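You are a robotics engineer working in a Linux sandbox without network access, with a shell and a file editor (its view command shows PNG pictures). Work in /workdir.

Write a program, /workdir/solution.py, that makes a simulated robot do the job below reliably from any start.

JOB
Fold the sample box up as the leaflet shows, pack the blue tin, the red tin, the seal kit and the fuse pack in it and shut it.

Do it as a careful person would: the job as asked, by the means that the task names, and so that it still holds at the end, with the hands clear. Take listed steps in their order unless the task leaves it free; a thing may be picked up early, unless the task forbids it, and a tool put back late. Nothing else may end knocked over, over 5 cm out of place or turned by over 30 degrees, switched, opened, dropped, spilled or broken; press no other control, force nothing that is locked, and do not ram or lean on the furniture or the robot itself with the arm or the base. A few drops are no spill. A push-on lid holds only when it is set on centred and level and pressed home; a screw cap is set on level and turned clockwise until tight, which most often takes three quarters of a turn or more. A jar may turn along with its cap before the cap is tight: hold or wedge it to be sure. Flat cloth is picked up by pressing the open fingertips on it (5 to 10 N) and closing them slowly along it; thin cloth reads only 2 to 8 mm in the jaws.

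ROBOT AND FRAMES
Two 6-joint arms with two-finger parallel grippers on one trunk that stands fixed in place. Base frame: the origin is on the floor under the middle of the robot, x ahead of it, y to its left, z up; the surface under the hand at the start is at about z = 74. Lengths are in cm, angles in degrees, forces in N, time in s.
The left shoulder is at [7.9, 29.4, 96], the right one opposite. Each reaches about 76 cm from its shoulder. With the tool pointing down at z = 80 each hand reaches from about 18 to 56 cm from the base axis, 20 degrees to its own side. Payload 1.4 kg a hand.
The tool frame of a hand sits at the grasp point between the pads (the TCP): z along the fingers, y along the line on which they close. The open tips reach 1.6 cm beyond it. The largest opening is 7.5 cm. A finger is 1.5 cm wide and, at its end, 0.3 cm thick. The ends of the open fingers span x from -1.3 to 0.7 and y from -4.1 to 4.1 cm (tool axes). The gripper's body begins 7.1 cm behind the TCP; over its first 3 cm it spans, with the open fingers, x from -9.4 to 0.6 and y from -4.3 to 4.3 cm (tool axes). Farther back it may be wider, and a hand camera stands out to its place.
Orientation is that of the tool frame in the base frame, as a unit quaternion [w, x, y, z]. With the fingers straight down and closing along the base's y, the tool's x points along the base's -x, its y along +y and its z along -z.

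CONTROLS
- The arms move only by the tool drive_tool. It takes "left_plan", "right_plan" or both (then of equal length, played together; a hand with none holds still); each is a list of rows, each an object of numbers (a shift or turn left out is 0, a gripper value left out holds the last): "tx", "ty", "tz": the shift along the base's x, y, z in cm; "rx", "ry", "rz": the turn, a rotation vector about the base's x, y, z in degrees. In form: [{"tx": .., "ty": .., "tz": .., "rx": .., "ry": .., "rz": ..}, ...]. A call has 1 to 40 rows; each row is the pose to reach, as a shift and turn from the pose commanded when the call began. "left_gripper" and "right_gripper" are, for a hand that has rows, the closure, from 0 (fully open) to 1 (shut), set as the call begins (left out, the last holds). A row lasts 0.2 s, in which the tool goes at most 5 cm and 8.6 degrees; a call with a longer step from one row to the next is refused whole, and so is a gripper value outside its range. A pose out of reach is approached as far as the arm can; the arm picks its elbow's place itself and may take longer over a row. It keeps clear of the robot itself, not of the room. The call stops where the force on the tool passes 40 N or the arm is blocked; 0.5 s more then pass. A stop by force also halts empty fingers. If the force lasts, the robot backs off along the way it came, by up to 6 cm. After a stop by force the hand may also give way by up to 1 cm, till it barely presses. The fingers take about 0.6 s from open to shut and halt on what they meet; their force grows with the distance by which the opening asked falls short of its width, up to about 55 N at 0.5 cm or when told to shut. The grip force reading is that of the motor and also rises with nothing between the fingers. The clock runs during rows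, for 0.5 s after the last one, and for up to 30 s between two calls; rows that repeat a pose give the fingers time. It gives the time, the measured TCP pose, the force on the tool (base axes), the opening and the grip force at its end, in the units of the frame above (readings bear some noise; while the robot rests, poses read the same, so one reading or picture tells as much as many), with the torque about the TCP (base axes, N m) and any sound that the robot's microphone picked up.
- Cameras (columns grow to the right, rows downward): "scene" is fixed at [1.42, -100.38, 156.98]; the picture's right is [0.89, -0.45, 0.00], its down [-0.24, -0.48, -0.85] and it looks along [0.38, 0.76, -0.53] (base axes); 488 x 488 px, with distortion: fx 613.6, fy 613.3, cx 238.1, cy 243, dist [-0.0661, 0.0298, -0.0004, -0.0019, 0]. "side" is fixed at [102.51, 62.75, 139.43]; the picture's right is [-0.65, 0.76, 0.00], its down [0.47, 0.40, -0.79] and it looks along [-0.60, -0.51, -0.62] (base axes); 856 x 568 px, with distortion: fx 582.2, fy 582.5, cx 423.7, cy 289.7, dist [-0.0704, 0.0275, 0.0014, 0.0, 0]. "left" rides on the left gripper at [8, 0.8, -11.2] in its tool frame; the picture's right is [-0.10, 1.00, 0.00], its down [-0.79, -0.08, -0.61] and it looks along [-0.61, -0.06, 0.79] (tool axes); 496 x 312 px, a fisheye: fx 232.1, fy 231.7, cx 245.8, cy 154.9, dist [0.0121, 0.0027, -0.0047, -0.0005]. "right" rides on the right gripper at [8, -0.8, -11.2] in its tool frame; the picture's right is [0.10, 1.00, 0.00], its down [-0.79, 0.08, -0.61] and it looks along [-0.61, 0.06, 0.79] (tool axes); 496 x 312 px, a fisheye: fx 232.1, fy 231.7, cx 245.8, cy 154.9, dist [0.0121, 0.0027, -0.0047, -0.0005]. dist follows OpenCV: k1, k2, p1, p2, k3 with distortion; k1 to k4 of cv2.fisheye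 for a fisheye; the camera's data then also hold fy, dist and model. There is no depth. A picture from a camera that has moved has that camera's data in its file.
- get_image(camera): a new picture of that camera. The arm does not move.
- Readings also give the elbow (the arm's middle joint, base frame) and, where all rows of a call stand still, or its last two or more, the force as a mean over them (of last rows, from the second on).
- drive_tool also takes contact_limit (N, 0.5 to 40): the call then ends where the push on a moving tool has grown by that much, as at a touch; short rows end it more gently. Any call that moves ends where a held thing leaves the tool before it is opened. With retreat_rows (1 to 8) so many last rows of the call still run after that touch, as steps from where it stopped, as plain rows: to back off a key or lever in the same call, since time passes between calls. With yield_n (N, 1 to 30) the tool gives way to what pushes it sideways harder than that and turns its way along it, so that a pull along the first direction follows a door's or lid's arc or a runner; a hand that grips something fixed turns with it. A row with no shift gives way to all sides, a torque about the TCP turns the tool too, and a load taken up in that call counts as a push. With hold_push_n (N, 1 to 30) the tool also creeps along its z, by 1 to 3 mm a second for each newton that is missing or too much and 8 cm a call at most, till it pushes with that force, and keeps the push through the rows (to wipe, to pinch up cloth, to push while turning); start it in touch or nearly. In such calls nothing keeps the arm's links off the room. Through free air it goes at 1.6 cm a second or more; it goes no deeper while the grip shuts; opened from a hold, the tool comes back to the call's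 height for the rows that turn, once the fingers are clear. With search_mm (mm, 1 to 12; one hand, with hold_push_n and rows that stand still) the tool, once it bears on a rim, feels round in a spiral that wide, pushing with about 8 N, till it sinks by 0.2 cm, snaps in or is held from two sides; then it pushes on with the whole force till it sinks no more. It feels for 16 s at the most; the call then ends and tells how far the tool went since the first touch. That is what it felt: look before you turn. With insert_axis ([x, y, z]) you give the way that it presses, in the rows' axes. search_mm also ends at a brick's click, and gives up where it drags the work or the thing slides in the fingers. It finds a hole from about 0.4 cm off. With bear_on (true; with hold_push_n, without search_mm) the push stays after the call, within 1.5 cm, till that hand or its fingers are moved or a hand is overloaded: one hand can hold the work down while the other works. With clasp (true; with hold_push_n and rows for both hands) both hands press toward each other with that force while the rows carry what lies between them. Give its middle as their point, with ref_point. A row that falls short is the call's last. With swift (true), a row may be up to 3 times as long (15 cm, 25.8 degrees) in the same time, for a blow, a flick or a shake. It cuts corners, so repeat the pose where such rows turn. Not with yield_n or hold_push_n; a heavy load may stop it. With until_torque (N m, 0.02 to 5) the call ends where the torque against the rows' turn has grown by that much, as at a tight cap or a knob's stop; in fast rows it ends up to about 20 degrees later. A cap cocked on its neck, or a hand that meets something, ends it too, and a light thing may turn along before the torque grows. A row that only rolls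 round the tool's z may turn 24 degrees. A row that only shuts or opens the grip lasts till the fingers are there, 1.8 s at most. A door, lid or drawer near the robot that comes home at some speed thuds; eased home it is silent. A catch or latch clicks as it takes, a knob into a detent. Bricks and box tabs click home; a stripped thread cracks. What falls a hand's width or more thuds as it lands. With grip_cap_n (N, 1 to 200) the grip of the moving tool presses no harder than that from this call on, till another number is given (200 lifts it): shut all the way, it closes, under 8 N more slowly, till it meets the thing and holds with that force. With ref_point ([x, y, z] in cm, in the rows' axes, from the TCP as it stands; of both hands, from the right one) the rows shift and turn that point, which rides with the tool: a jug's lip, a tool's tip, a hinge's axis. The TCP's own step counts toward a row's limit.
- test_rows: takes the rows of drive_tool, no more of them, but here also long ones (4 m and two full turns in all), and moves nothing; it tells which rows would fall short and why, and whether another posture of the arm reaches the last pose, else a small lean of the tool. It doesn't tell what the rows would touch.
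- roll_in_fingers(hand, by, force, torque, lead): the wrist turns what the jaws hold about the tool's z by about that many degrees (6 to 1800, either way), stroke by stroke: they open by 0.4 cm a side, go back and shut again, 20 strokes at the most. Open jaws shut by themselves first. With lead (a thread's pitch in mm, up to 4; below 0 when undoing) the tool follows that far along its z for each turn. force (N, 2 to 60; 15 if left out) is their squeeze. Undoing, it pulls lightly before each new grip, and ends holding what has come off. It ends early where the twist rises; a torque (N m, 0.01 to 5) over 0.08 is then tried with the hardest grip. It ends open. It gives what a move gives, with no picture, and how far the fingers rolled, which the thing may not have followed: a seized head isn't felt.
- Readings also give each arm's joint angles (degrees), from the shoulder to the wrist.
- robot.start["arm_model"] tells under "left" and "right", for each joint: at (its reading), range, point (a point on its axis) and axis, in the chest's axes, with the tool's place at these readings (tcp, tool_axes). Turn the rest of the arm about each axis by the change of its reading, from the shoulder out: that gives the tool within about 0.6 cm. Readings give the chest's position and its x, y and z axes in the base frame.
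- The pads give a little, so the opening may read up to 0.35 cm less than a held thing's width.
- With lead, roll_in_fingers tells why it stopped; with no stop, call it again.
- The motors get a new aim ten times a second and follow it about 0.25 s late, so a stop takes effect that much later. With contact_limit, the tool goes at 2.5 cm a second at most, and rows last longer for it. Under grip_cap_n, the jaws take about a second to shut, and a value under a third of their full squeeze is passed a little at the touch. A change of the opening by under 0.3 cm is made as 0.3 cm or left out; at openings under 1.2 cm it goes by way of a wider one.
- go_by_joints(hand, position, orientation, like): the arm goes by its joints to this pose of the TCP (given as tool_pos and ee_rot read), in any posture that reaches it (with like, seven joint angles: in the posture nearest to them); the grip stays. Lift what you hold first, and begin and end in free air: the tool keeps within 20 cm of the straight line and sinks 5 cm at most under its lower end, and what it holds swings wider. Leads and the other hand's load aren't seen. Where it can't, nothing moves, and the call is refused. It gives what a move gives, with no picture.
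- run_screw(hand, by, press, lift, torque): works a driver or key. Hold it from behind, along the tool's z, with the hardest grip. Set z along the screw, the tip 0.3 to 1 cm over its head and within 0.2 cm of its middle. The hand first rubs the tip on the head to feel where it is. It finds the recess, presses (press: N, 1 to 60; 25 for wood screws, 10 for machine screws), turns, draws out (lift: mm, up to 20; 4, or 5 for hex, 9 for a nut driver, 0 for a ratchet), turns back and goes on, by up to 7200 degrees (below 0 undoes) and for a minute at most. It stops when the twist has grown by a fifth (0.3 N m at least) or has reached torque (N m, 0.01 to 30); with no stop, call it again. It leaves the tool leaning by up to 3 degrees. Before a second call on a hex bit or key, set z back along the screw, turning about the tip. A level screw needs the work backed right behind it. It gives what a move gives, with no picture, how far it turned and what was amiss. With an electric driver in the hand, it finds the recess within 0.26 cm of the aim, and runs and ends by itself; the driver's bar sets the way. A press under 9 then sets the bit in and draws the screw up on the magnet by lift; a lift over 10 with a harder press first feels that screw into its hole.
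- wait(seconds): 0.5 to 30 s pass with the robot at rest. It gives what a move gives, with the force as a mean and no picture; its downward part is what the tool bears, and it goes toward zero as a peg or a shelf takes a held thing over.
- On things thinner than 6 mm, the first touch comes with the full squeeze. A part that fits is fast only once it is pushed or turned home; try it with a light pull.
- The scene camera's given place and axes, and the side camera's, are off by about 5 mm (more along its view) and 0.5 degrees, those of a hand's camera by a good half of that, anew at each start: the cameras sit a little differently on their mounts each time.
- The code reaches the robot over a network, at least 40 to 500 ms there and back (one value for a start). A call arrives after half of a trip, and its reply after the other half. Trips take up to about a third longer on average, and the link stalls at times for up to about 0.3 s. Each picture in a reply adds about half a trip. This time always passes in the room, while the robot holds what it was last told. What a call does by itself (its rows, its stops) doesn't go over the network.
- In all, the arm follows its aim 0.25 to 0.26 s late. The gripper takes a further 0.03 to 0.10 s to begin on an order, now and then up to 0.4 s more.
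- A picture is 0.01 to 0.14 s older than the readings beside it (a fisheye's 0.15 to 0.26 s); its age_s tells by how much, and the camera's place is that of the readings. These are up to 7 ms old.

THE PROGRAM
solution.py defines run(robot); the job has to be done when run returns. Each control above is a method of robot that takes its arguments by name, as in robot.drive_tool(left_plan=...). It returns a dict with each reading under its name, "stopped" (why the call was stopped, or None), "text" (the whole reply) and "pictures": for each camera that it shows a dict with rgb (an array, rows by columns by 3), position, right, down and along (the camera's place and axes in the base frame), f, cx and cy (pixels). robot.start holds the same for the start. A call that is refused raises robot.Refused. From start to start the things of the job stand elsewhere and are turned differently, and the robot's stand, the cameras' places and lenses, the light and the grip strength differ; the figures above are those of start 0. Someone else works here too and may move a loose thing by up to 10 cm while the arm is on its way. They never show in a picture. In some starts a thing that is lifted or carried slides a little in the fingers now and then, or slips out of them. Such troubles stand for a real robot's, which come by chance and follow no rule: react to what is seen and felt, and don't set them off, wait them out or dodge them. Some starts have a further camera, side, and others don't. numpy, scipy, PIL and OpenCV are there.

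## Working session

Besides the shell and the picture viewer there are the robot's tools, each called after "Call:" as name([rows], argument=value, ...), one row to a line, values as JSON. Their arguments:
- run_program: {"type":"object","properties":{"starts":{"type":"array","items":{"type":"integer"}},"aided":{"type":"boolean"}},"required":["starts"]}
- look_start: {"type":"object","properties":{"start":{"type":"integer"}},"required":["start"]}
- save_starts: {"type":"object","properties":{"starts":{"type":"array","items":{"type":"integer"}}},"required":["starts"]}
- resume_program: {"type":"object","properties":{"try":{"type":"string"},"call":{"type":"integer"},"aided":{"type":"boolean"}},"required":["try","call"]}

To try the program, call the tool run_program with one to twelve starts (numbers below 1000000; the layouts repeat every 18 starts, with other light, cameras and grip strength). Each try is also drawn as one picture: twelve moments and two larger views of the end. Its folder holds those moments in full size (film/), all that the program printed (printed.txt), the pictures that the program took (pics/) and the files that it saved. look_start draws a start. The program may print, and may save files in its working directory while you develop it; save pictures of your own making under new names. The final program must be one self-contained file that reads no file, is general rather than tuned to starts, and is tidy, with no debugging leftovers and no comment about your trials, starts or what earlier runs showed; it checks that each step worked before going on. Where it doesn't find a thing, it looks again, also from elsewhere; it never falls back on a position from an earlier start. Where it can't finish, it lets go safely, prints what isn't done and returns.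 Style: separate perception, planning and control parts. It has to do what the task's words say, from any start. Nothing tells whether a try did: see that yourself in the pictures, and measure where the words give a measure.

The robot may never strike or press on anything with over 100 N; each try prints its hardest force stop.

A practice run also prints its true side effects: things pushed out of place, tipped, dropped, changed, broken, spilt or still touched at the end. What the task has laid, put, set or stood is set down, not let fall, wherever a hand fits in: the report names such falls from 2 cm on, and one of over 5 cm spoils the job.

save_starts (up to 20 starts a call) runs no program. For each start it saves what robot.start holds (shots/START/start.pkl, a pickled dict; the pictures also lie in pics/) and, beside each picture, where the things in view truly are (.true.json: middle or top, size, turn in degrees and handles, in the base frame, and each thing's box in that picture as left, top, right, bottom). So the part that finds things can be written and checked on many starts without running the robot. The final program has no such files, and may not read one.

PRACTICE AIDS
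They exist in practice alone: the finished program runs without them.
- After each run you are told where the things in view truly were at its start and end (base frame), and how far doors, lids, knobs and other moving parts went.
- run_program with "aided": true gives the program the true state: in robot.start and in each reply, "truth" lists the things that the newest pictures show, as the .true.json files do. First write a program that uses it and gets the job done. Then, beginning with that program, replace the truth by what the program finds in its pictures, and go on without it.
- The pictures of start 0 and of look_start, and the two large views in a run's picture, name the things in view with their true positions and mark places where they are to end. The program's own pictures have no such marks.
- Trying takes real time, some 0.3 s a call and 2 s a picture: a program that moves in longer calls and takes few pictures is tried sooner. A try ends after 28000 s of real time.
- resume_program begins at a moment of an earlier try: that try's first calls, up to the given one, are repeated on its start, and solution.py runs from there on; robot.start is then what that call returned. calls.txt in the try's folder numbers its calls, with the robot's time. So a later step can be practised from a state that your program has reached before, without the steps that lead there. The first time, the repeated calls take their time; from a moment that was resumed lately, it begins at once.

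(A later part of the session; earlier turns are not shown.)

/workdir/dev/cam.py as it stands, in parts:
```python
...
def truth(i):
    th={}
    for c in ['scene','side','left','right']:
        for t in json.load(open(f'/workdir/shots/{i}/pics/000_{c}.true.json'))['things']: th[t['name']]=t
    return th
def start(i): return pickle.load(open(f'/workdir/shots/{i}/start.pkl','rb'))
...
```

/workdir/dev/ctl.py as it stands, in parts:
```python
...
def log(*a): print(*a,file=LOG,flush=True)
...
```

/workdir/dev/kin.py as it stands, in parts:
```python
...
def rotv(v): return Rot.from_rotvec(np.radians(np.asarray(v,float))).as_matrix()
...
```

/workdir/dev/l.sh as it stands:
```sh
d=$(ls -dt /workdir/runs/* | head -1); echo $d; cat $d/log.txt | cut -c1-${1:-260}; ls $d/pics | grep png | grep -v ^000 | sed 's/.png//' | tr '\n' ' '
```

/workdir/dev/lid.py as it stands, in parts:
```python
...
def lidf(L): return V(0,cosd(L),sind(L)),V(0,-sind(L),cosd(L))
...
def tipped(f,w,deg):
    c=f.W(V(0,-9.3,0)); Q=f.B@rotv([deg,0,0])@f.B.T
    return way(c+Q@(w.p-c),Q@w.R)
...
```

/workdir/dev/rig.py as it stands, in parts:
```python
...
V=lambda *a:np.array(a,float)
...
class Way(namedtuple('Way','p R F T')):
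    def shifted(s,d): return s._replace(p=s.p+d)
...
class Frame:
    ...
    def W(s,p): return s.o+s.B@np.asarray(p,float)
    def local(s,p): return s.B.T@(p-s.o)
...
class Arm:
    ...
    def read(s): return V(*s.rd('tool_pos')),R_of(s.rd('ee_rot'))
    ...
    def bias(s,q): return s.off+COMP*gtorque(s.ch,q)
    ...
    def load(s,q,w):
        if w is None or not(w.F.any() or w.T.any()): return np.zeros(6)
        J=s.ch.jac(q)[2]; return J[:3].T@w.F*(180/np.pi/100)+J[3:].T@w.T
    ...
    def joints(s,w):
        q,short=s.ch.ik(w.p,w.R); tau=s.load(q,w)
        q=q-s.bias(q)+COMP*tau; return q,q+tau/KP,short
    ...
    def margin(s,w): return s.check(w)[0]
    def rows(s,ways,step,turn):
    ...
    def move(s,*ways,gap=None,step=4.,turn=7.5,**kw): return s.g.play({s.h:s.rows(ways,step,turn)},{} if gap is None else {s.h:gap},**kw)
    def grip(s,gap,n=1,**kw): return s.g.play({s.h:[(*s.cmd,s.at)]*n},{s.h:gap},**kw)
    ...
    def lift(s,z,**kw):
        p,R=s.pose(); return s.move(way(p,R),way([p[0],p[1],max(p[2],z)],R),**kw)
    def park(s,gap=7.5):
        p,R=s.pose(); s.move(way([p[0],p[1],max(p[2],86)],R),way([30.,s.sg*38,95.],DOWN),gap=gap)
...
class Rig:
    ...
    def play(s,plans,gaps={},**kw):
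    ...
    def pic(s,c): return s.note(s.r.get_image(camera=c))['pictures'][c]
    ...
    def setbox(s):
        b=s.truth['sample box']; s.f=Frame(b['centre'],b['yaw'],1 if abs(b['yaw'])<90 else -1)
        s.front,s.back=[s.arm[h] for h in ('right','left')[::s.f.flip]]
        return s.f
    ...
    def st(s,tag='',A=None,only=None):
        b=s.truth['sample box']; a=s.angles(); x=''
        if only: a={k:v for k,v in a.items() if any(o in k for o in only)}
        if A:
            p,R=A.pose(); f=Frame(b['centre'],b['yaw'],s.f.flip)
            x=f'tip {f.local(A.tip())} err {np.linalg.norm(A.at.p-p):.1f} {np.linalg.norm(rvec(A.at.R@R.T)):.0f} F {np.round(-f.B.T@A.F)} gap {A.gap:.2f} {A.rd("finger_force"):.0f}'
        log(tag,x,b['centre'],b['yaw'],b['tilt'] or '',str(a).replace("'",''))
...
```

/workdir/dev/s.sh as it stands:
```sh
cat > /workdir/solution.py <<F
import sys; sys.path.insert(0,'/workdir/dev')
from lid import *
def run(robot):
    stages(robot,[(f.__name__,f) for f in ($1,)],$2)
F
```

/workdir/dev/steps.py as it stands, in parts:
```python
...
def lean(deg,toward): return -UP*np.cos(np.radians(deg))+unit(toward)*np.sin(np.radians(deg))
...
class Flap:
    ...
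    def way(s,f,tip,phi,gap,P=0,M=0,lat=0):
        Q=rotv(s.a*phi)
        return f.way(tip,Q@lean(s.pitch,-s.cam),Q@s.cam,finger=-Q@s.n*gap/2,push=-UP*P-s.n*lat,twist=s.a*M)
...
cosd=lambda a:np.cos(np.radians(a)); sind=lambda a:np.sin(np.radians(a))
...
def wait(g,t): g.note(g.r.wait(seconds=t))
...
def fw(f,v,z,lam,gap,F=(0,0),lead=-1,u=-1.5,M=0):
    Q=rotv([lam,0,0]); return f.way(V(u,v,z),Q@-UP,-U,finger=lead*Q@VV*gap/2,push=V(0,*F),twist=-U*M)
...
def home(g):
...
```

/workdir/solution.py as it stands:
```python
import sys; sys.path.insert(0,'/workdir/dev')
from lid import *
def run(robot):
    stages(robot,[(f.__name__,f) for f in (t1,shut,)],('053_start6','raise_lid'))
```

```bash
cd /workdir; sh dev/l.sh 330 | tail -n +8
```

```text
rest [37.2, -10.6, 74.1] 8.0 0 L 31.2 {'lid': -0.4, 'right lid wing': 65.7, 'lid flap': 1.4}
carried tip [-1.72 -8.79  2.23] err 0.5 1 F [ 7.  3. -0.] gap 0.86 49 [36.2, -2.5, 74.3] 8.0 1 {}
ckpt t1 255 t 531.7
== shut
up tip [-0.04  8.54 26.3 ] err 0.2 1 F [ 3. -3.  1.] gap 7.39 0 [36.2, -2.4, 74.4] 8.0 2 {lid: 7, flap: 1, +wing: 66}
105 tip [-0.07  1.78 25.87] err 0.3 1 F [-4. -1. -2.] gap 7.37 0 [36.2, -2.3, 74.8] 8.0 4 {lid: 11, flap: 1, +wing: 66}
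120 tip [-0.11 -2.61 23.97] err 0.3 1 F [ 7. -6.  1.] gap 7.37 0 [36.2, -2.3, 74.8] 8.0 4 {lid: 26, flap: 1, +wing: 66}
130 tip [-0.09 -5.13 22.07] err 0.3 0 F [ 5. -5.  1.] gap 7.37 0 [36.2, -2.3, 74.7] 8.0 4 {lid: 37, flap: 1, +wing: 66}
138 tip [-0.15 -7.28 21.36] err 1.2 1 F [ 3. -5. -3.] gap 7.37 0 [36.4, -2.2, 75.3] 7.0 7 {lid: 42, flap: 1, +wing: 65}
146 tip [ 0.04 -9.64 21.58] err 3.4 5 F [ 5. -5. -6.] gap 7.35 0 [36.5, -2.4, 76.7] 6.0 16 {lid: 43, flap: 1, +wing: 62}
154 tip [ -0.04 -11.71  21.36] err 5.5 9 F [ 4. -2. -8.] gap 7.33 0 [36.8, -2.6, 78.0] 6.0 25 {lid: 44, flap: 1, +wing: 58}
162 tip [  0.07 -12.    14.86] err 1.4 3 F [ 1.  1. -4.] gap 7.37 0 [36.8, -2.1, 76.6] 6.0 16 {lid: 67, flap: 1, +wing: 16}
170 tip [ -0.1  -11.88  11.36] err 0.5 1 F [ 0. -1. -3.] gap 7.37 0 [36.8, -1.9, 75.9] 6.0 11 {lid: 79, flap: 1, +wing: 2}
178 tip [ -0.19 -11.28   9.6 ] err 1.2 1 F [ 3. -4. -7.] gap 7.37 0 [36.7, -2.7, 74.4] 8.0 2 {-wing: -7, lid: 84, flap: -6, +wing: -7}
press tip [ -0.11 -11.16   8.76] err 1.1 0 F [  3.  -6. -10.] gap 7.35 0 [36.7, -2.8, 74.1] 8.0  {-wing: -12, lid: 87, flap: -13, +wing: -13}
shut [36.7, -2.8, 74.1] 8.0 0 L 149.3 {'lid': 87.6, 'left lid wing': -12.6, 'right lid wing': -14.0, 'lid flap': -12.6}
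free [36.6, -2.8, 74.2] 8.0 0 L 95.7 {'lid': 58.2, 'left lid wing': -1.4, 'right lid wing': 4.2, 'lid flap': -1.1}
ckpt shut 279 t 573.6
289_side 292_scene 293_side 294_left 295_right 301_side 305_scene 306_side 307_left 308_right 328_scene 329_side 331_scene 332_side 333_left 334_right 
```

```bash
cd /workdir/dev; cat > /tmp/w/r1.py <<'E'
import sys; sys.path.insert(0,'/workdir/dev')
from lid import *
g=pickle.load(open('/workdir/runs/052_start6/home.pkl','rb')); g.last=start(6)
def wingway(f,s,L,w,h=0,cone=0,tilt=0):
    e,m=lidf(L); n=s*U*cosd(w)+m*sind(w); z=-e*cosd(cone)-n*sind(cone)
    return f.way(V(s*9.2,9.15,.15)+e*(18.1+h)+n*2.4,z,-n*cosd(cone)+e*sind(cone))
A=g.back
np.set_printoptions(precision=0)
for xy,yaw in (((39,-9),0),((44,-14),15),((46,-14),35),((46,-20),30),((50,-14),50)):
    f=Frame(xy,yaw,1); print('--',xy,yaw)
    for s,L,w in ((-1,33,0),(-1,33,40),(-1,33,140),(1,33,0),(1,33,140)):
        x=wingway(f,s,L,w); H=x.p+HULL@x.R.T; print(s,L,w,A.joints(x)[0],round(A.margin(x)),round(H[:,0].min()),round(H[H[:,0].argmin(),2]))
print(start(6)['arm_model']['left']['point'])
E
cd /tmp/w; python3 r1.py
```

```text
-- (39, -9) 0
-1 33 0 [ -3.   3. 158.  24.  31. 175.] -57 17 92
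-1 33 40 [   5.   -7.  153.   26.   31. -129.] -11 17 92
-1 33 140 [  3.  17. 127.  32.  31. -34.] 27 25 87
1 33 0 [-2. 63. 56. 63. 31. -2.] 25 42 91
1 33 140 [   2.   30.  107.   39.   31. -135.] -17 35 92
-- (44, -14) 15
-1 33 0 [  40.   -0.  175.  -46.   59. -111.] -7 13 95
-1 33 40 [ 40. -11. 165. -25.  59. -71.] -1 15 92
-1 33 140 [ 19.   7. 145. -13.  44.  12.] 15 21 87
1 33 0 [ 1. 44. 95. 18. 34. 28.] 32 38 91
1 33 140 [ 12.  18. 129.  -2.  40. -96.] 22 33 92
-- (46, -14) 35
-1 33 0 [ 79.  11. 163. -48. 109. -76.] -31 5 95
-1 33 40 [ 73.   1. 157. -33. 103. -40.] -20 9 96
-1 33 140 [ 44.  -1. 159. -34.  79.  44.] -8 13 87
1 33 0 [  3.  23. 138. -24.  47.  55.] 37 28 91
1 33 140 [ 27.   4. 153. -30.  65. -66.] 22 24 96
-- (46, -20) 30
-1 33 0 [ 76.  16. 156. -47. 101. -82.] -24 7 95
-1 33 40 [ 70.   8. 149. -33.  97. -45.] -14 11 96
-1 33 140 [ 46.   9. 148. -33.  77.  42.] -2 15 87
1 33 0 [ 11.  29. 127. -22.  49.  58.] 45 31 91
1 33 140 [ 32.  13. 142. -29.  66. -66.] 33 27 96
-- (50, -14) 50
-1 33 0 [ 84.  24. 138. -29. 124. -63.] -31 5 95
-1 33 40 [ 78.  17. 134. -21. 120. -27.] -22 8 96
-1 33 140 [ 59.   8. 149. -32. 104.  60.] -11 12 87
1 33 0 [ 13.  16. 154. -44.  66.  74.] 21 25 91
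1 33 140 [ 43.   5. 153. -35.  91. -48.] 14 20 96
[[6.0, 30.0, -4.09], [7.66, 28.88, 0.0], [7.66, 28.88, 0.0], [15.35, 23.73, 24.72], [36.26, 9.7, 23.21], [39.56, 7.49, 15.82], [36.28, 9.67, 12.28]]
```

View /workdir/runs/058_start6/pics/328_scene.png

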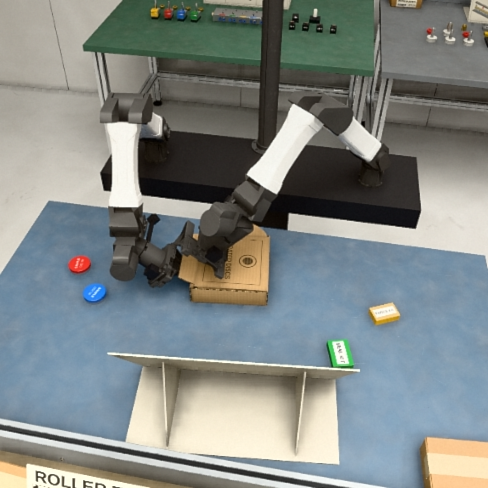

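```bash
cd /workdir/dev; cat > /tmp/w/r1.py <<'E'
import sys; sys.path.insert(0,'/workdir/dev')
from lid import *
g=pickle.load(open('/workdir/runs/052_start6/home.pkl','rb')); g.last=start(6)
def wingway(f,s,L,w,sg,cone,h=0):
    e,m=lidf(L); n=s*U*cosd(w)+m*sind(w); z=-e*cosd(cone)-n*sind(cone)
    return f.way(V(s*9.2,9.15,.15)+e*18.1+n*2.2-z*h,z,sg*(n*cosd(cone)-e*sind(cone)))
A=g.back
def best(f,s,L0=38):
    out=[]
    for w0 in (0,20,40):
      for sg,cone in ((-1,0),(-1,20),(-1,45),(-1,70),(1,50),(1,70),(1,90)):
        if A.margin(wingway(f,s,L0,w0,sg,cone))<4 or A.margin(wingway(f,s,L0,w0,sg,cone,3))<4: continue
        for L1 in (L0,55,70):
            if all(A.margin(wingway(f,s,L0+(L1-L0)*k,w0+(142-w0)*k,sg,cone))>4 for k in (1,.75,.5,.25)): return f"{w0:2}{'+-'[sg<0]}{cone:2}"
    return '  .  '
for yaw in (-20,-5,10,25):
    print('yaw',yaw,'   near | far; y=',(-16,-10,-4,2,8))
    for x in (36,40,44,48):
        print(x,*[best(Frame((x,y),yaw,1),-1) for y in (-16,-10,-4,2,8)],' | ',*[best(Frame((x,y),yaw,1),1) for y in (-16,-10,-4,2,8)])
E
cd /tmp/w; time python3 r1.py
```

```text
yaw -20    near | far; y= (-16, -10, -4, 2, 8)
36   .     .     .     .     .    |    .     .     .     .     .  
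40   .     .     .     .     .    |    .     .     .     .     .  
44   .     .     .     .     .    |    .     .     .     .     .  
48   .     .     .     .     .    |    .     .     .     .     .  
yaw -5    near | far; y= (-16, -10, -4, 2, 8)
36   .     .     .     .     .    |   0- 0  0- 0   .     .     .  
40 20-20 40-20   .     .     .    |    .     .     .     .     .  
44 40-20   .     .     .     .    |    .     .     .     .     .  
48 40-20   .     .     .     .    |    .     .     .     .     .  
yaw 10    near | far; y= (-16, -10, -4, 2, 8)
36   .     .     .     .     .    |   0- 0  0- 0  0- 0  0- 0   .  
40   .     .     .     .     .    |   0- 0  0- 0  0- 0   .     .  
44 40- 0 40- 0   .     .     .    |   0- 0  0- 0  0- 0   .     .  
48 20- 0 20-20 40-20   .     .    |   0- 0  0- 0  0- 0   .     .  
yaw 25    near | far; y= (-16, -10, -4, 2, 8)
36   .     .     .     .     .    |   0- 0  0- 0  0- 0  0- 0  0- 0
40   .     .     .     .     .    |   0- 0  0- 0  0- 0  0- 0  0- 0
44   .     .     .     .     .    |   0- 0  0- 0  0- 0  0- 0  0- 0
48   .     .     .     .     .    |   0- 0  0- 0  0- 0  0- 0  0- 0
real	0m3.643s
user	0m3.749s
sys	0m0.060s
```

```bash
cd /workdir/dev; cat > /tmp/w/r1.py <<'E'
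import sys; sys.path.insert(0,'/workdir/dev')
from lid import *
g=pickle.load(open('/workdir/runs/052_start6/home.pkl','rb')); g.last=start(6)
def wingway(f,s,L,w,cone,h=0,a=42):
    e,m=lidf(L); n=s*U*cosd(w)+m*sind(w); z=-e*cosd(cone)-n*sind(cone)
    return f.way(V(s*9.2,9.15,.15)+lidf(a)[0]*4.92+e*13.2+n*2.4-z*h,z,-(n*cosd(cone)-e*sind(cone)))
A=g.back
def best(f,s,L0):
    for w0 in (0,15,30):
      for cone in (0,-15,15):
        if A.margin(wingway(f,s,L0,w0,cone))<4 or A.margin(wingway(f,s,L0,w0,cone,3.5))<4: continue
        for L1 in (L0,L0-20,L0+15):
            if all(A.margin(wingway(f,s,L0+(L1-L0)*k,w0+(145-w0)*k,cone))>4 for k in (1,.75,.5,.25)): return f"{w0:2}{'0-+'[(0,-15,15).index(cone)]}{'=' if L1==L0 else 'v' if L1<L0 else '^'}"
    return '  . '
for L0 in (65,78):
  for yaw in (-12,0,12):
    print('L',L0,'yaw',yaw,'   near | far; y=',(-16,-10,-4,2,8))
    for x in (32,36,40,44):
        print(x,*[best(Frame((x,y),yaw,1),-1,L0) for y in (-16,-10,-4,2,8)],' | ',*[best(Frame((x,y),yaw,1),1,L0) for y in (-16,-10,-4,2,8)])
E
cd /tmp/w; time python3 r1.py
```

```text
L 65 yaw -12    near | far; y= (-16, -10, -4, 2, 8)
32   .    .    .    .    .   |    .    .    .    .    . 
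36   .    .    .    .    .   |    .    .    .    .    . 
40 30+v   .    .    .    .   |    .    .    .    .    . 
44   .    .    .    .    .   |    .    .    .    .    . 
L 65 yaw 0    near | far; y= (-16, -10, -4, 2, 8)
32   .    .    .    .    .   |   00=  00=  00^   .    . 
36   .    .    .    .    .   |   00=  00^   .    .    . 
40 300= 300=   .    .    .   |    .    .    .    .    . 
44 15+= 300= 30+=   .    .   |    .    .    .    .    . 
L 65 yaw 12    near | far; y= (-16, -10, -4, 2, 8)
32   .    .    .    .    .   |   00=  00=  00=  00^   . 
36   .    .    .    .    .   |   00=  00=  00=  00^   . 
40   .    .    .    .    .   |   00=  00=  00=  00^   . 
44 15-= 300= 300= 300=   .   |   00v  00=  00=  00^   . 
L 78 yaw -12    near | far; y= (-16, -10, -4, 2, 8)
32 30-=   .    .    .    .   |    .    .    .    .    . 
36 300=   .    .    .    .   |    .    .    .    .    . 
40 300= 30+v   .    .    .   |    .    .    .    .    . 
44   .    .    .    .    .   |    .    .    .    .    . 
L 78 yaw 0    near | far; y= (-16, -10, -4, 2, 8)
32   .    .    .    .    .   |   0-=  0-=  00=  00^   . 
36 30-= 30-=   .    .    .   |   0-=   .    .    .    . 
40 150= 300= 300=   .    .   |    .    .    .    .    . 
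44 150= 15+v 300= 30+=   .   |    .    .    .    .    . 
L 78 yaw 12    near | far; y= (-16, -10, -4, 2, 8)
32   .    .    .    .    .   |   00=  00=  00=  00=  00^
36   .    .    .    .    .   |   00v  00=  00=  00=  00^
40 30-= 30-= 30-= 30-=   .   |   0-=  0-=  0-=   .    . 
44  00= 150= 150= 300= 300=  |   0-v  0-=   .    .    . 
real	0m2.779s
user	0m2.775s
sys	0m0.111s
```

```bash
cd /workdir/dev; cat > /tmp/w/r1.py <<'E'
import sys; sys.path.insert(0,'/workdir/dev')
from lid import *
g=pickle.load(open('/workdir/runs/052_start6/home.pkl','rb')); g.last=start(6)
def wingway(f,s,L,w,cone,h=0,tau=0):
    e,m=lidf(L); n=s*U*cosd(w)+m*sind(w); z=-e*cosd(cone)-n*sind(cone)
    return tipped(f,f.way(V(s*9.2,9.15,.15)+e*18.1+n*2.4-z*h,z,-(n*cosd(cone)-e*sind(cone))),tau)
A=g.back
def best(f,s,L0,tau):
    for w0 in (0,15,30):
      for cone in (0,-15,15):
        if A.margin(wingway(f,s,L0,w0,cone,0,tau))<4 or A.margin(wingway(f,s,L0,w0,cone,3.5,tau))<4: continue
        for L1 in (L0,L0-15,L0+15):
            if all(A.margin(wingway(f,s,L0+(L1-L0)*k,w0+(145-w0)*k,cone,0,tau))>4 for k in (1,.75,.5,.25)): return f"{w0:2}{'0-+'[(0,-15,15).index(cone)]}{'=' if L1==L0 else 'v' if L1<L0 else '^'}"
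    return '  . '
for tau in (15,30):
  for yaw in (-12,0,12,24):
    print('tau',tau,'yaw',yaw,'   near | far; y=',(-16,-10,-4,2,8))
    for x in (32,36,40,44):
        print(x,*[best(Frame((x,y),yaw,1),-1,40,tau) for y in (-16,-10,-4,2,8)],' | ',*[best(Frame((x,y),yaw,1),1,40,tau) for y in (-16,-10,-4,2,8)])
E
cd /tmp/w; time python3 r1.py
```

```text
tau 15 yaw -12    near | far; y= (-16, -10, -4, 2, 8)
32   .    .    .    .    .   |    .    .    .    .    . 
36   .    .    .    .    .   |    .    .    .    .    . 
40 30+v   .    .    .    .   |    .    .    .    .    . 
44   .    .    .    .    .   |    .    .    .    .    . 
tau 15 yaw 0    near | far; y= (-16, -10, -4, 2, 8)
32 300^   .    .    .    .   |   00=  00^  00^   .    . 
36 300= 300=   .    .    .   |   00=  00^   .    .    . 
40 300= 300=   .    .    .   |    .    .    .    .    . 
44 15+= 30+=   .    .    .   |    .    .    .    .    . 
tau 15 yaw 12    near | far; y= (-16, -10, -4, 2, 8)
32   .    .    .    .    .   |   00=  00=  00=  00^   . 
36   .    .    .    .    .   |   00=  00=  00=  00^   . 
40 15-= 300= 300=   .    .   |   00=  00=  00^   .    . 
44  00= 300= 300=   .    .   |   00=  00=  00^   .    . 
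tau 15 yaw 24    near | far; y= (-16, -10, -4, 2, 8)
32   .    .    .    .    .   |   00=  00=  00=  00=  00^
36   .    .    .    .    .   |   00=  00=  00=  00=  00^
40   .    .    .    .    .   |   00=  00=  00=  00=  00^
44 15-^ 15-^ 15-^ 300= 300=  |   00=  00=  00=  00=  00^
tau 30 yaw -12    near | far; y= (-16, -10, -4, 2, 8)
32 300= 300=   .    .    .   |    .    .    .    .    . 
36 300v 300=   .    .    .   |    .    .    .    .    . 
40 300v   .    .    .    .   |    .    .    .    .    . 
44   .    .    .    .    .   |    .    .    .    .    . 
tau 30 yaw 0    near | far; y= (-16, -10, -4, 2, 8)
32  00=  0+v  0+v   .    .   |    .    .    .    .    . 
36  0+v  0+v 15+v   .    .   |    .    .    .    .    . 
40 150v 150= 300=   .    .   |    .    .    .    .    . 
44 150v 300v 300=   .    .   |    .    .    .    .    . 
tau 30 yaw 12    near | far; y= (-16, -10, -4, 2, 8)
32   .    .    .    .    .   |   0-=  0-=  0-=   .    . 
36  00=  00=  00=  0+v   .   |   0-=  0-=  0-=   .    . 
40  00=  00=  0+v  0+v 300=  |    .   0-v   .    .    . 
44  00v  0+v  0+v 15+v 300=  |    .    .    .    .    . 
tau 30 yaw 24    near | far; y= (-16, -10, -4, 2, 8)
32   .    .    .    .    .   |   00=  00=  00=  00=   . 
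36  00=  00=  00=  00=  00=  |   0-=  00=  00=  0-=   . 
40  00=  00=  00=  00=  00=  |   0-=  0-=  0-=  0-=   . 
44  00v  00=  00=  00=  0+v  |    .   0-=  0-=  0-=   . 
real	0m3.300s
user	0m3.403s
sys	0m0.048s
```

```bash
cd /workdir/dev; cat > lid.py <<'E'
from steps import *
def lidf(L): return V(0,cosd(L),sind(L)),V(0,-sind(L),cosd(L))
BACK=V(0,9.15,.15)
def take(g):
    A=g.front; f=g.setbox(); w=lambda z:fw(f,-8.85,z,0,0)
    A.move(w(7),gap=3); A.move(w(2),step=2); A.grip(0,3,grip_cap_n=50); g.st('take',A,['x'])
def carry(g,xy,yaw):
    A=g.front; f=g.setbox(); to=Frame(xy,yaw,f.flip); w=fw(f,-8.85,2.2,0,0); A.move(w,fw(to,-8.85,2.2,0,0),step=1.5,turn=3); g.st('carried',A,['x'])
def tipped(f,w,deg):
    c=f.W(V(0,-9.3,0)); Q=f.B@rotv([deg,0,0])@f.B.T
    return Way(c+Q@(w.p-c),Q@w.R,w.F,Q@w.T)
def look(g,tag,cams=('scene','side','left','right')):
    g.fresh=g.n
    for c in cams: g.pic(c)
    log(tag,g.truth['sample box']['centre'],g.truth['sample box']['yaw'],g.truth['sample box']['tilt'],'L',now(g,'L'),{k[11:]:t['now'] for k,t in g.truth.items() if('lid' in k or 'back wall' in k)and t.get('n',0)>g.fresh})
def now(g,k,f=None):
    if k=='L':
        t=max([t for k,t in g.truth.items() if 'lid ' in k],key=lambda t:t.get('n',0)); d=(f or g.setbox()).local(V(*t['pivot']))-BACK
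        return round(np.degrees(np.arctan2(d[2],d[1])),1)
    return g.truth['sample box '+k]['now']
def raise_lid(g):
    A,H=g.back,g.front; only=['back','lid','flap','wing','front']
    A.lift(86); A.park(); take(g); carry(g,(38,-7),5); f=g.setbox(); base=fw(f,-8.85,2,0,0)
    H.move(tipped(f,base,14),turn=3)
    def w(v,z,F=(0,0)):
        Q=rotv([-45,0,0]); return f.way(V(0,v,z),Q@-UP,-U,finger=Q@VV*3.7,push=V(0,*F))
    arc=lambda L,r:w(9.15+r*cosd(L),.15+r*sind(L),(-sind(L),cosd(L)))
    A.move(w(41,8),gap=7.4); A.move(w(38,2),w(33,3),step=2)
    H.move(fw(f,-8.85,2,0,0,(0,-12)),turn=3)
    A.move(arc(25,24),arc(45,23.5),arc(70,23),arc(88,23),arc(101,23),step=2); g.st('up',A,only)
    wait(g,4); A.move(arc(80,23),arc(60,23),arc(35,24),arc(35,29),arc(60,30),step=3); carry(g,(38,-5),16); look(g,'rest')
def wing(g,s,peak,tau):
    A,H=g.back,g.front; f=g.setbox(); name=('right' if s>0 else 'left')+' lid wing'; w0=now(g,name); L=now(g,'L')
    H.move(tipped(f,fw(f,-8.85,2,0,0,(0,-4)),tau),turn=4); g.st('tip',H,['x']); look(g,'tipped',('scene',)); L+=tau*.15
    def way_(w,h=0,L=L,M=0):
        e,m=lidf(L); n=s*U*cosd(w)+m*sind(w)
        return tipped(f,f.way(V(s*9.2,9.15,.15)+e*(18.1+h)+n*2.4,-e,-n,twist=np.cross(s*U,m)*M),tau)
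    A.move(way_(w0,3.5,L+12),way_(w0,3.5),gap=6); A.move(way_(w0),step=2); A.grip(0,4,grip_cap_n=50); g.st('pinch',A,['x'])
    A.move(*[way_(w,0,L,.2) for w in np.linspace(w0,peak,7)[1:]],way_(peak,0,L,.2)); g.st('peak',A,['x']); wait(g,3); look(g,'peak',('side',))
    r=.645*(peak-13); A.move(way_((peak+r)/2,0,L,.1),way_(r)); A.grip(2.5); A.move(way_(r,3.5),way_(r,4,L+12))
def wings(g):
    wing(g,1,144,10); f=g.f; g.front.move(fw(f,-8.85,2,0,0)); look(g,'rest'); g.back.lift(100); wing(g,-1,144,30); g.back.move(g.back.at.shifted(V(-2,8,0))); g.front.move(fw(g.f,-8.85,2,0,0),turn=4); look(g,'rest')
E
sed -i 's/b=s.truth\[.sample box.\]; a=s.angles(); x=/b=s.truth["sample box"]; a=s.angles(); x=/' rig.py
python3 - <<'E'
s=open('lid.py').read()
s=s.replace("""g.st('tip',H,['x']); look(g,'tipped',('scene',)); L+=""","""g.st('tip',H,['x']); L+=""").replace("; wait(g,3); look(g,'peak',('side',))","; wait(g,3); g.st('peak',A,['wing','flap','lid'])")
open('lid.py','w').write(s)
E
sh s.sh raise_lid,wings "('052_start6','home')"
```

```text
(no output)
```

Call:
resume_program(try="052_start6", call=215, aided=true)

```text
start 6: the program ran to its end; ended at 537 s after 37 calls; force stops 0; side effects: sample box front is still touched; sample box inner is still touched; picture: runs/060_start6/film.png
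truly, at the start (base frame, cm): sample box middle [39.1, -6.4, 74.1], turned 10.0 degrees; blue tin middle [49.8, -34.0, 74.9], turned -15.0 degrees; sample box inside top [39.0, -6.2, 74.3], turned 10.0 degrees; red tin middle [41.3, -41.3, 74.9], turned -170.0 degrees; seal kit middle [56.4, 25.5, 74.9], turned 14.0 degrees; fuse pack middle [43.1, 35.6, 74.9], turned 116.0 degrees; sample box inner wall middle [41.9, -23.3, 74.1], turned to 0.0 degrees (shut 90.0, open 0.0); sample box back wall middle [37.1, 5.1, 74.1], turned to -0.0 degrees (shut 90.0, open 0.0); sample box lid middle [35.3, 16.0, 74.1], turned to 0.0 degrees (shut 90.0, open 0.0); sample box wall top middle [41.4, -20.6, 74.1], turned to -0.0 degrees (shut 90.0, open 0.0); sample box left lid wing middle [24.3, 14.5, 74.1], turned to 0.0 degrees (shut 90.0, open 0.0); sample box front wall middle [41.0, -17.9, 74.1], turned to -0.0 degrees (shut 90.0, open 0.0); sample box left back ear middle [25.2, 3.0, 74.1], turned to 0.0 degrees (shut 90.0, open 0.0); sample box left front ear middle [29.1, -20.0, 74.1], turned to -0.0 degrees (shut 90.0, open 0.0); sample box right lid wing middle [46.2, 18.2, 74.1], turned to 0.0 degrees (shut 90.0, open 0.0); sample box lid flap middle [33.5, 26.5, 74.1], turned to 0.0 degrees (shut 90.0, open 0.0)
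truly, at the end (base frame, cm): sample box middle [38.5, -6.5, 78.5], turned 14.0 degrees; blue tin middle [49.8, -34.0, 74.9], turned -15.0 degrees; sample box inside top [38.5, -6.4, 78.8], turned 14.0 degrees; red tin middle [41.3, -41.3, 74.9], turned -170.0 degrees; seal kit middle [56.7, 25.8, 74.9], turned 15.0 degrees; fuse pack middle [43.1, 35.6, 74.9], turned 116.0 degrees; sample box inner wall middle [40.7, -15.0, 76.8], turned to 101.8 degrees (shut 90.0, open 0.0); sample box front wall middle [40.8, -15.5, 76.3], turned to 89.7 degrees (shut 90.0, open 0.0); sample box wall top middle [41.0, -16.3, 78.7], turned to 78.6 degrees (shut 90.0, open 0.0); sample box left front ear middle [34.2, -16.9, 76.5], turned to 89.6 degrees (shut 90.0, open 0.0); sample box left lid wing middle [24.0, 5.3, 94.9], turned to 0.1 degrees (shut 90.0, open 0.0); sample box left side middle [29.4, -10.0, 80.7], turned to 88.8 degrees (shut 90.0, open 0.0); sample box right side middle [48.2, -5.3, 80.8], turned to 88.8 degrees (shut 90.0, open 0.0); sample box lid flap middle [33.4, 13.2, 103.8], turned to -1.4 degrees (shut 90.0, open 0.0); sample box lid middle [34.8, 7.9, 94.6], turned to -2.3 degrees (shut 90.0, open 0.0); sample box left back ear middle [30.1, -1.7, 85.0], turned to 85.5 degrees (shut 90.0, open 0.0)
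truly, parts that move: sample box inner wall turns from 90 (shut) to 0 (open) degrees: 0 at the start, 0 to 101.9 on the way, 101.8 at the end; sample box back wall turns from 90 (shut) to 0 (open) degrees: -0 at the start, -0.2 to 37.7 on the way, 37.7 at the end; sample box lid turns from 90 (shut) to 0 (open) degrees: 0 at the start, -2.3 to 12.2 on the way, -2.3 at the end; sample box wall top turns from 90 (shut) to 0 (open) degrees: -0 at the start, -0 to 79 on the way, 78.6 at the end; sample box left lid wing turns from 90 (shut) to 0 (open) degrees: 0 at the start, 0 to 0.1 on the way, 0.1 at the end; sample box front wall turns from 90 (shut) to 0 (open) degrees: -0 at the start, -0 to 90 on the way, 89.7 at the end; sample box left back ear turns from 90 (shut) to 0 (open) degrees: 0 at the start, 0 to 85.5 on the way, 85.5 at the end; sample box left front ear turns from 90 (shut) to 0 (open) degrees: -0 at the start, -0 to 89.6 on the way, 89.6 at the end
ckpt raise_lid 233
```

```bash
cd /workdir; sh dev/l.sh 330
```

```text
/workdir/runs/060_start6
== raise_lid
take tip [-1.33 -8.95  2.19] err 0.3 0 F [ 2.  1. -1.] gap 0.86 48 [35.6, -7.5, 74.2] -1.0  {}
carried tip [-1.55 -9.08  2.25] err 0.1 0 F [ 9.  1. -2.] gap 0.86 48 [37.9, -6.8, 74.3] 5.0  {}
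up tip [ 0.03  2.34 25.53] err 0.3 0 F [-1. -1. -1.] gap 7.50 0 [37.9, -6.8, 74.3] 5.0 1 {front: 90, lid: 12, flap: 2, +wing: 1}
carried tip [-1.61 -8.79  2.22] err 0.2 1 F [1. 1. 1.] gap 0.86 49 [38.4, -5.2, 74.2] 15.0  {}
rest [38.3, -5.2, 74.2] 15.0 0 L 36.9 {'back wall': 37.7, 'lid flap': 1.4}
ckpt raise_lid 233 t 500.4
== wings
tip tip [-1.47 -9.32  2.08] err 0.1 1 F [-3. -1. -3.] gap 0.86 49 [38.3, -5.2, 75.5] 15.0 9 {}
pinch tip [11.77 21.26 16.85] err 0.4 1 F [-3. -1. -1.] gap 0.21 58 [38.3, -5.3, 75.6] 15.0 9 {}
peak tip [ 7.3  20.17 17.84] err 0.3 1 F [-3.  0. -2.] gap 0.21 58 [38.3, -5.3, 75.5] 15.0 9 {}
peak tip [ 7.31 20.28 17.82] err 0.3 1 F [-3.  1. -2.] gap 0.21 58 [38.3, -5.4, 75.5] 15.0 8 {lid: -1, flap: -14, +wing: 142}
rest [38.3, -5.3, 74.2] 14.0 0 L 36.6 {'right lid wing': 81.9, 'lid flap': -1.4}
tip tip [-1.54 -9.11  1.85] err 0.4 2 F [ 3. -1. -4.] gap 0.86 49 [38.8, -6.5, 78.4] 13.0 28 {}
REACH left [ 24.19   0.85 106.39] (array([  63.7 ,   10.76,   73.91,   89.49,   86.44, -102.01]), array([  63.7 ,   10.76,   73.91,   89.49,   86.44, -102.01]), 0)
  TEXT 535.8 ['left SHORT: row 14 (row 14: joint 4 at its end (1 is at the shoulder); short by 0.9 cm and 4.0 degrees)']
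STOP  [38.5, -6.5, 78.5] 14.0 28 {front: 90, inner: 102, -bear: 86, -fear: 90, -side: 89, lid: -2, flap: -1, +side: 89, wall top: 79}
282_scene 283_side 284_left 285_right 296_scene 297_side 298_left 299_right 303_side 304_scene 
```

```bash
cd /workdir/dev; python3 - <<'E'
s=open('lid.py').read()
s=s[:s.index("def wings")]
s=s.replace("A.move(way_(w0,3.5,L+12),way_(w0,3.5),gap=6)","glide(A,way_(w0,3.5,L-(12 if s<0 else -12)),gap=6); A.move(way_(w0,3.5))").replace("A.move(way_(r,3.5),way_(r,4,L+12))","A.move(way_(r,3.5)); A.move(way_(r,3.5).shifted(f.B@(s*U*4)))")
s+='''def glide(A,w,gap=None):
    q0,q1=A.joints(A.at)[0]+0,A.joints(w)[0]; n=int(np.abs(q1-q0).max()/6)+1; out=[]
    for i in range(1,n+1):
        q=q0+(q1-q0)*i/n; out.append(way(*A.ch.fk(q+A.bias(q))))
    A.move(*out[:-1],w,gap=gap)
def wing1(g):
    wing(g,1,144,10); f=g.f; g.front.move(fw(f,-8.85,2,0,0)); glide(g.back,f.way(V(0,36,20),lean(40,-VV),-U)); glide(g.back,f.way(V(-12,38,18),lean(30,-VV),V(0,1,0))); look(g,'rest')
def wing2(g):
    wing(g,-1,144,28); f=g.f; glide(g.back,f.way(V(-10,38,22),lean(30,-VV),V(0,1,0))); g.front.move(fw(f,-8.85,2,0,0),turn=4); look(g,'rest')
def flap(g,peak=100):
    A,H=g.back,g.front; carry(g,(38,-5),3); f=g.setbox(); H.move(fw(f,-8.85,2,0,0,(0,-12))); look(g,'start',('scene','left')); L0=now(g,'L')
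    def w(L,a,h=0,M=0):
        e,m=lidf(L); n=e*cosd(a)+m*sind(a); return f.way(V(1,9.15,.15)+e*22.2+n*(1.4+h),-n,-U,twist=U*M)
    glide(A,w(L0,0,5),gap=6); A.move(w(L0,0),step=2); A.grip(0,4,grip_cap_n=50); g.st('pinch',A,['x'])
    A.move(*[w(L0+(20-L0)*k,peak*k,0,.2) for k in (.2,.4,.6,.8,1,1)]); g.st('peak',A,['flap','lid','wing']); wait(g,3)
    r=.645*(peak-13); A.move(w(L0,r)); A.grip(2.5); A.move(w(L0,r,5)); look(g,'rest')
'''
open('lid.py','w').write(s)
E
sh s.sh wing1,wing2,flap "('060_start6','raise_lid')"
```

```text
(no output)
```

Call:
resume_program(try="060_start6", call=233, aided=true)

```text
start 6: the program ran to its end; ended at 602 s after 51 calls; force stops 0; side effects: sample box front is still touched; sample box inner is still touched; picture: runs/061_start6/film.png
truly, at the start (base frame, cm): sample box middle [39.1, -6.4, 74.1], turned 10.0 degrees; blue tin middle [49.8, -34.0, 74.9], turned -15.0 degrees; sample box inside top [39.0, -6.2, 74.3], turned 10.0 degrees; red tin middle [41.3, -41.3, 74.9], turned -170.0 degrees; seal kit middle [56.4, 25.5, 74.9], turned 14.0 degrees; fuse pack middle [43.1, 35.6, 74.9], turned 116.0 degrees; sample box inner wall middle [41.9, -23.3, 74.1], turned to 0.0 degrees (shut 90.0, open 0.0); sample box back wall middle [37.1, 5.1, 74.1], turned to -0.0 degrees (shut 90.0, open 0.0); sample box lid middle [35.3, 16.0, 74.1], turned to 0.0 degrees (shut 90.0, open 0.0); sample box wall top middle [41.4, -20.6, 74.1], turned to -0.0 degrees (shut 90.0, open 0.0); sample box left lid wing middle [24.3, 14.5, 74.1], turned to 0.0 degrees (shut 90.0, open 0.0); sample box front wall middle [41.0, -17.9, 74.1], turned to -0.0 degrees (shut 90.0, open 0.0); sample box left back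 ear middle [25.2, 3.0, 74.1], turned to 0.0 degrees (shut 90.0, open 0.0); sample box left front ear middle [29.1, -20.0, 74.1], turned to -0.0 degrees (shut 90.0, open 0.0); sample box right lid wing middle [46.2, 18.2, 74.1], turned to 0.0 degrees (shut 90.0, open 0.0); sample box lid flap middle [33.5, 26.5, 74.1], turned to 0.0 degrees (shut 90.0, open 0.0)
truly, at the end (base frame, cm): sample box middle [38.2, -4.9, 74.1], turned 2.0 degrees; blue tin middle [49.8, -34.0, 74.9], turned -15.0 degrees; sample box inside top [38.2, -4.7, 74.3], turned 2.0 degrees; red tin middle [41.3, -41.3, 74.9], turned -170.0 degrees; seal kit middle [56.7, 25.8, 74.9], turned 15.0 degrees; fuse pack middle [43.1, 35.6, 74.9], turned 116.0 degrees; sample box inner wall middle [38.6, -13.4, 76.8], turned to 101.3 degrees (shut 90.0, open 0.0); sample box front wall middle [38.6, -14.1, 76.6], turned to 89.7 degrees (shut 90.0, open 0.0); sample box wall top middle [38.6, -13.7, 79.1], turned to 79.1 degrees (shut 90.0, open 0.0); sample box lid flap middle [37.1, 23.5, 87.5], turned to 56.0 degrees (shut 90.0, open 0.0); sample box left front ear middle [31.8, -14.0, 76.7], turned to 89.6 degrees (shut 90.0, open 0.0); sample box left side middle [28.5, -5.3, 76.6], turned to 88.8 degrees (shut 90.0, open 0.0); sample box right side middle [47.9, -4.5, 76.6], turned to 88.7 degrees (shut 90.0, open 0.0); sample box lid middle [37.4, 15.9, 81.1], turned to -0.9 degrees (shut 90.0, open 0.0); sample box right lid wing middle [46.9, 15.6, 82.9], turned to 81.8 degrees (shut 90.0, open 0.0); sample box left lid wing middle [28.0, 14.9, 82.9], turned to 81.8 degrees (shut 90.0, open 0.0)
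truly, parts that move: sample box inner wall turns from 90 (shut) to 0 (open) degrees: 0 at the start, 0 to 103.2 on the way, 101.3 at the end; sample box back wall turns from 90 (shut) to 0 (open) degrees: -0 at the start, -0.2 to 37 on the way, 33.2 at the end; sample box lid turns from 90 (shut) to 0 (open) degrees: 0 at the start, -2.3 to 12.2 on the way, -0.9 at the end; sample box wall top turns from 90 (shut) to 0 (open) degrees: -0 at the start, -0 to 79.2 on the way, 79.1 at the end; sample box left lid wing turns from 90 (shut) to 0 (open) degrees: 0 at the start, 0 to 142.5 on the way, 81.8 at the end; sample box front wall turns from 90 (shut) to 0 (open) degrees: -0 at the start, -0 to 90 on the way, 89.7 at the end; sample box left back ear turns from 90 (shut) to 0 (open) degrees: 0 at the start, 0 to 85.5 on the way, 85.4 at the end; sample box left front ear turns from 90 (shut) to 0 (open) degrees: -0 at the start, -0 to 89.6 on the way, 89.6 at the end
ckpt wing1 251
ckpt wing2 268
ckpt flap 284
```

```bash
cd /workdir; sh dev/l.sh 330
```

```text
/workdir/runs/061_start6
== wing1
tip tip [-1.52 -9.3   2.11] err 0.2 1 F [-8. -2. -3.] gap 0.86 49 [38.4, -5.3, 75.6] 15.0 9 {}
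pinch tip [11.72 21.37 16.96] err 0.4 0 F [ 0. -0. -0.] gap 0.21 58 [38.4, -5.4, 75.6] 15.0 9 {}
peak tip [ 7.39 20.43 17.89] err 0.3 1 F [-4. -0. -2.] gap 0.21 58 [38.3, -5.5, 75.5] 15.0 8 {}
peak tip [ 7.47 20.42 17.86] err 0.3 1 F [-3. -2. -3.] gap 0.21 58 [38.2, -5.5, 75.5] 15.0 8 {lid: -1, flap: -15, +wing: 142}
REACH left [19.46 29.12 95.02] (array([-21.03, -25.72, 132.21,  78.71,  55.15, -71.35]), array([-21.03, -25.72, 132.21,  78.71,  55.15, -71.35]), 0)
REACH left [18.73 29.02 94.74] (array([-20.41, -28.93, 134.07,  79.52,  55.8 , -76.95]), array([-20.41, -28.93, 134.07,  79.52,  55.8 , -76.95]), 0)
REACH left [18.05 28.92 94.42] (array([-19.79, -32.14, 135.94,  80.33,  56.45, -82.55]), array([-19.79, -32.14, 135.94,  80.33,  56.45, -82.55]), 0)
REACH left [17.42 28.82 94.07] (array([-19.17, -35.35, 137.8 ,  81.14,  57.1 , -88.15]), array([-19.17, -35.35, 137.8 ,  81.14,  57.1 , -88.15]), 0)
REACH left [16.8  28.67 93.69] (array([-18.4 , -38.55, 139.65,  82.02,  57.74, -93.64]), array([-18.4 , -38.55, 139.65,  82.02,  57.74, -93.64]), 0)
rest [38.3, -5.3, 74.2] 15.0 0 L 36.2 {'back wall': 37.0, 'lid flap': -4.1}
ckpt wing1 251 t 536.5
== wing2
tip tip [-1.45 -9.21  1.9 ] err 0.4 2 F [ 3. -1. -4.] gap 0.86 49 [38.6, -6.3, 78.1] 14.0 26 {}
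REACH left [17.84 28.3  93.98] (array([-12.67, -38.35, 138.71,  79.87,  59.25, -95.05]), array([-12.67, -38.35, 138.71,  79.87,  59.25, -95.05]), 0)
REACH left [18.87 27.66 94.34] (array([ -6.8 , -38.14, 137.76,  77.79,  60.74, -96.36]), array([ -6.8 , -38.14, 137.76,  77.79,  60.74, -96.36]), 0)
REACH left [19.88 26.78 94.79] (array([ -0.92, -37.94, 136.81,  75.72,  62.23, -97.67]), array([ -0.92, -37.94, 136.81,  75.72,  62.23, -97.67]), 0)
REACH left [20.82 25.68 95.31] (array([  4.95, -37.73, 135.86,  73.64,  63.72, -98.97]), array([  4.95, -37.73, 135.86,  73.64,  63.72, -98.97]), 0)
pinch tip [-11.94  14.85  25.68] err 0.3 1 F [ 1. -2. -1.] gap 0.21 51 [38.8, -6.4, 78.1] 14.0 25 {}
peak tip [-6.73 13.52 26.37] err 0.3 0 F [ 0.  1. -0.] gap 0.21 51 [38.5, -6.3, 78.3] 16.0 26 {}
peak tip [-6.64 13.49 26.36] err 0.3 0 F [-1.  0. -2.] gap 0.21 51 [38.4, -6.3, 78.3] 16.0 26 {-wing: 142, flap: -4, +wing: 82}
REACH left [19.75 28.61 98.45] (array([-11.89, -30.16, 125.16,  85.75,  59.58, -87.28]), array([-11.89, -30.16, 125.16,  85.75,  59.58, -87.28]), 0)
REACH left [18.73 29.09 97.69] (array([-17.53, -32.75, 128.36,  86.95,  57.72, -92.64]), array([-17.53, -32.75, 128.36,  86.95,  57.72, -92.64]), 0)
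rest [38.4, -5.5, 74.2] 14.0 0 L 31.0 {'back wall': 33.1, 'lid flap': -4.1}
ckpt wing2 268 t 573.2
== flap
carried tip [-1.51 -8.77  2.15] err 0.2 1 F [-5. -1.  0.] gap 0.86 49 [38.2, -5.0, 74.1] 3.0  {}
start [38.2, -5.0, 74.1] 3.0 0 L 31.3 {'back wall': 33.2, 'lid flap': -4.1}
REACH left [20.08 29.08 98.08] (array([-18.09, -27.06, 125.27,  86.36,  55.9 , -88.26]), array([-18.09, -27.06, 125.27,  86.36,  55.9 , -88.26]), 0)
pinch tip [ 1.11 29.65 12.27] err 0.4 1 F [-2. -2. -1.] gap 0.21 58 [38.2, -5.0, 74.1] 3.0  {}
peak tip [ 1.04 29.43  9.26] err 0.6 2 F [ 3. -2. -0.] gap 0.21 58 [38.2, -4.9, 74.1] 2.0  {-wing: 82, lid: -1, flap: 99, +wing: 82}
rest [38.2, -4.9, 74.1] 2.0 0 L 30.7 {'lid': -0.9, 'left lid wing': 81.8, 'right lid wing': 81.8, 'lid flap': 56.0}
ckpt flap 284 t 599.8
286_right 302_scene 303_side 304_left 305_right 320_scene 321_side 322_left 323_right 326_scene 327_left 336_scene 337_side 338_left 339_right 
```

```bash
cd /workdir/dev; cat >> lid.py <<'E'
def lidpt(a,ab,s,off=0):
    """point on the lid s from its crease, off outside; ab = absolute lid angle"""
    e,m=lidf(ab); return BACK+lidf(a)[0]*4.92+e*s-m*(.15+off)
def bw(f,p,lam,fing,F=ZERO,gap=7.4):
    Q=rotv([-lam,0,0]); return f.way(p,Q@-UP,-U,finger=-fing*Q@VV*gap/2,push=F)
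def shut1(g):
    A,H=g.back,g.front; f=g.setbox(); only=['back','lid','flap','wing']; L=now(g,'L')
    H.move(fw(f,-8.85,2,0,0)); H.grip(2.5); H.lift(83); blk=lambda v,z:f.way(V(0,v,z),lean(45,VV),-U)
    H.move(blk(-13,7),gap=0); H.move(blk(-9.6,2.5))
    low=lambda a,ab,s=15.3,off=0,F=1.2:bw(f,lidpt(a,ab,s,off),45,-1,lidf(ab)[1]*F)
    glide(A,low(L,L,25,-3,0),gap=7.4); A.move(low(L,L,21,3,0),low(L,L,15.3,2.5,0),step=2)
    A.move(low(45,48),low(60,68),low(78,90),step=2); g.st('up',A,only)
    for ab in (110,130,145,158): A.move(low(84,ab),step=1.5); g.st(ab,A,only)
    wait(g,3); A.move(low(80,140),low(70,115),low(55,90),low(42,70,15.3,2),step=2); look(g,'rest')
def shut2(g):
    A,H=g.back,g.front; f=g.setbox(); only=['back','lid','flap','wing']; b=now(g,'lid'); a=40; log('a,b',a,b)
    up=lambda a,ab,off=0,F=3.5,lam=40:bw(f,lidpt(a,ab,6,off),lam,1,lidf(ab)[1]*F)
    A.move(up(a,a+b,3,0,48),step=3); A.move(up(a,a+b,0,0,48),up(60,110,lam=44),up(75,135),up(84,158),step=1.5); g.st('held',A,only)
    def q(ab,w,a=84,r=2.4,off=0,F=0):
        e,m=lidf(ab+w); return f.way(lidpt(a,ab,17.29,-.15)+e*r-m*(.15+off),lean(45,VV),-U,push=m*F)
    H.move(q(158,56,off=3).shifted(V(0,-3,-3)),q(158,56,off=2.5)); g.st('front',H,only); g.pic('side'); g.pic('scene')
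    H.move(q(158,60,F=1),step=1); g.st('touch',H,only)
    H.move(q(158,76,82,F=3),step=.7); g.st('76',H,only)
    H.move(q(158,94,80,F=5.5),step=.7); g.st('94',H,only); g.pic('scene')
    for ab in (164,169):
        g.play({A.h:A.rows([up(84,ab)],.5,5),H.h:H.rows([q(ab,94,81,F=5.5)],.7,5)}); g.st(ab,H,only)
    H.move(q(169,94,81,off=2.5).shifted(UP*2)); g.st('let',H,only)
    A.move(up(85,180,F=7,lam=30),step=.7); g.st('down',A,only)
    H.move(f.way(V(0,-6.5,8),lean(30,VV),-U),f.way(V(0,-6.5,5.2),lean(30,VV),-U,push=-UP*8),step=1.5); g.st('press',H,only); wait(g,3)
    A.move(up(85,180,4,0).shifted(V(0,2,0))); g.st('back off',H,only); H.move(f.way(V(0,-7.5,9),lean(30,VV),-U),step=1); g.st('free',H,only); wait(g,10); A.lift(90); H.lift(90); look(g,'end')
E
sh s.sh shut1,shut2 "('061_start6','flap')"
```

```text
(no output)
```

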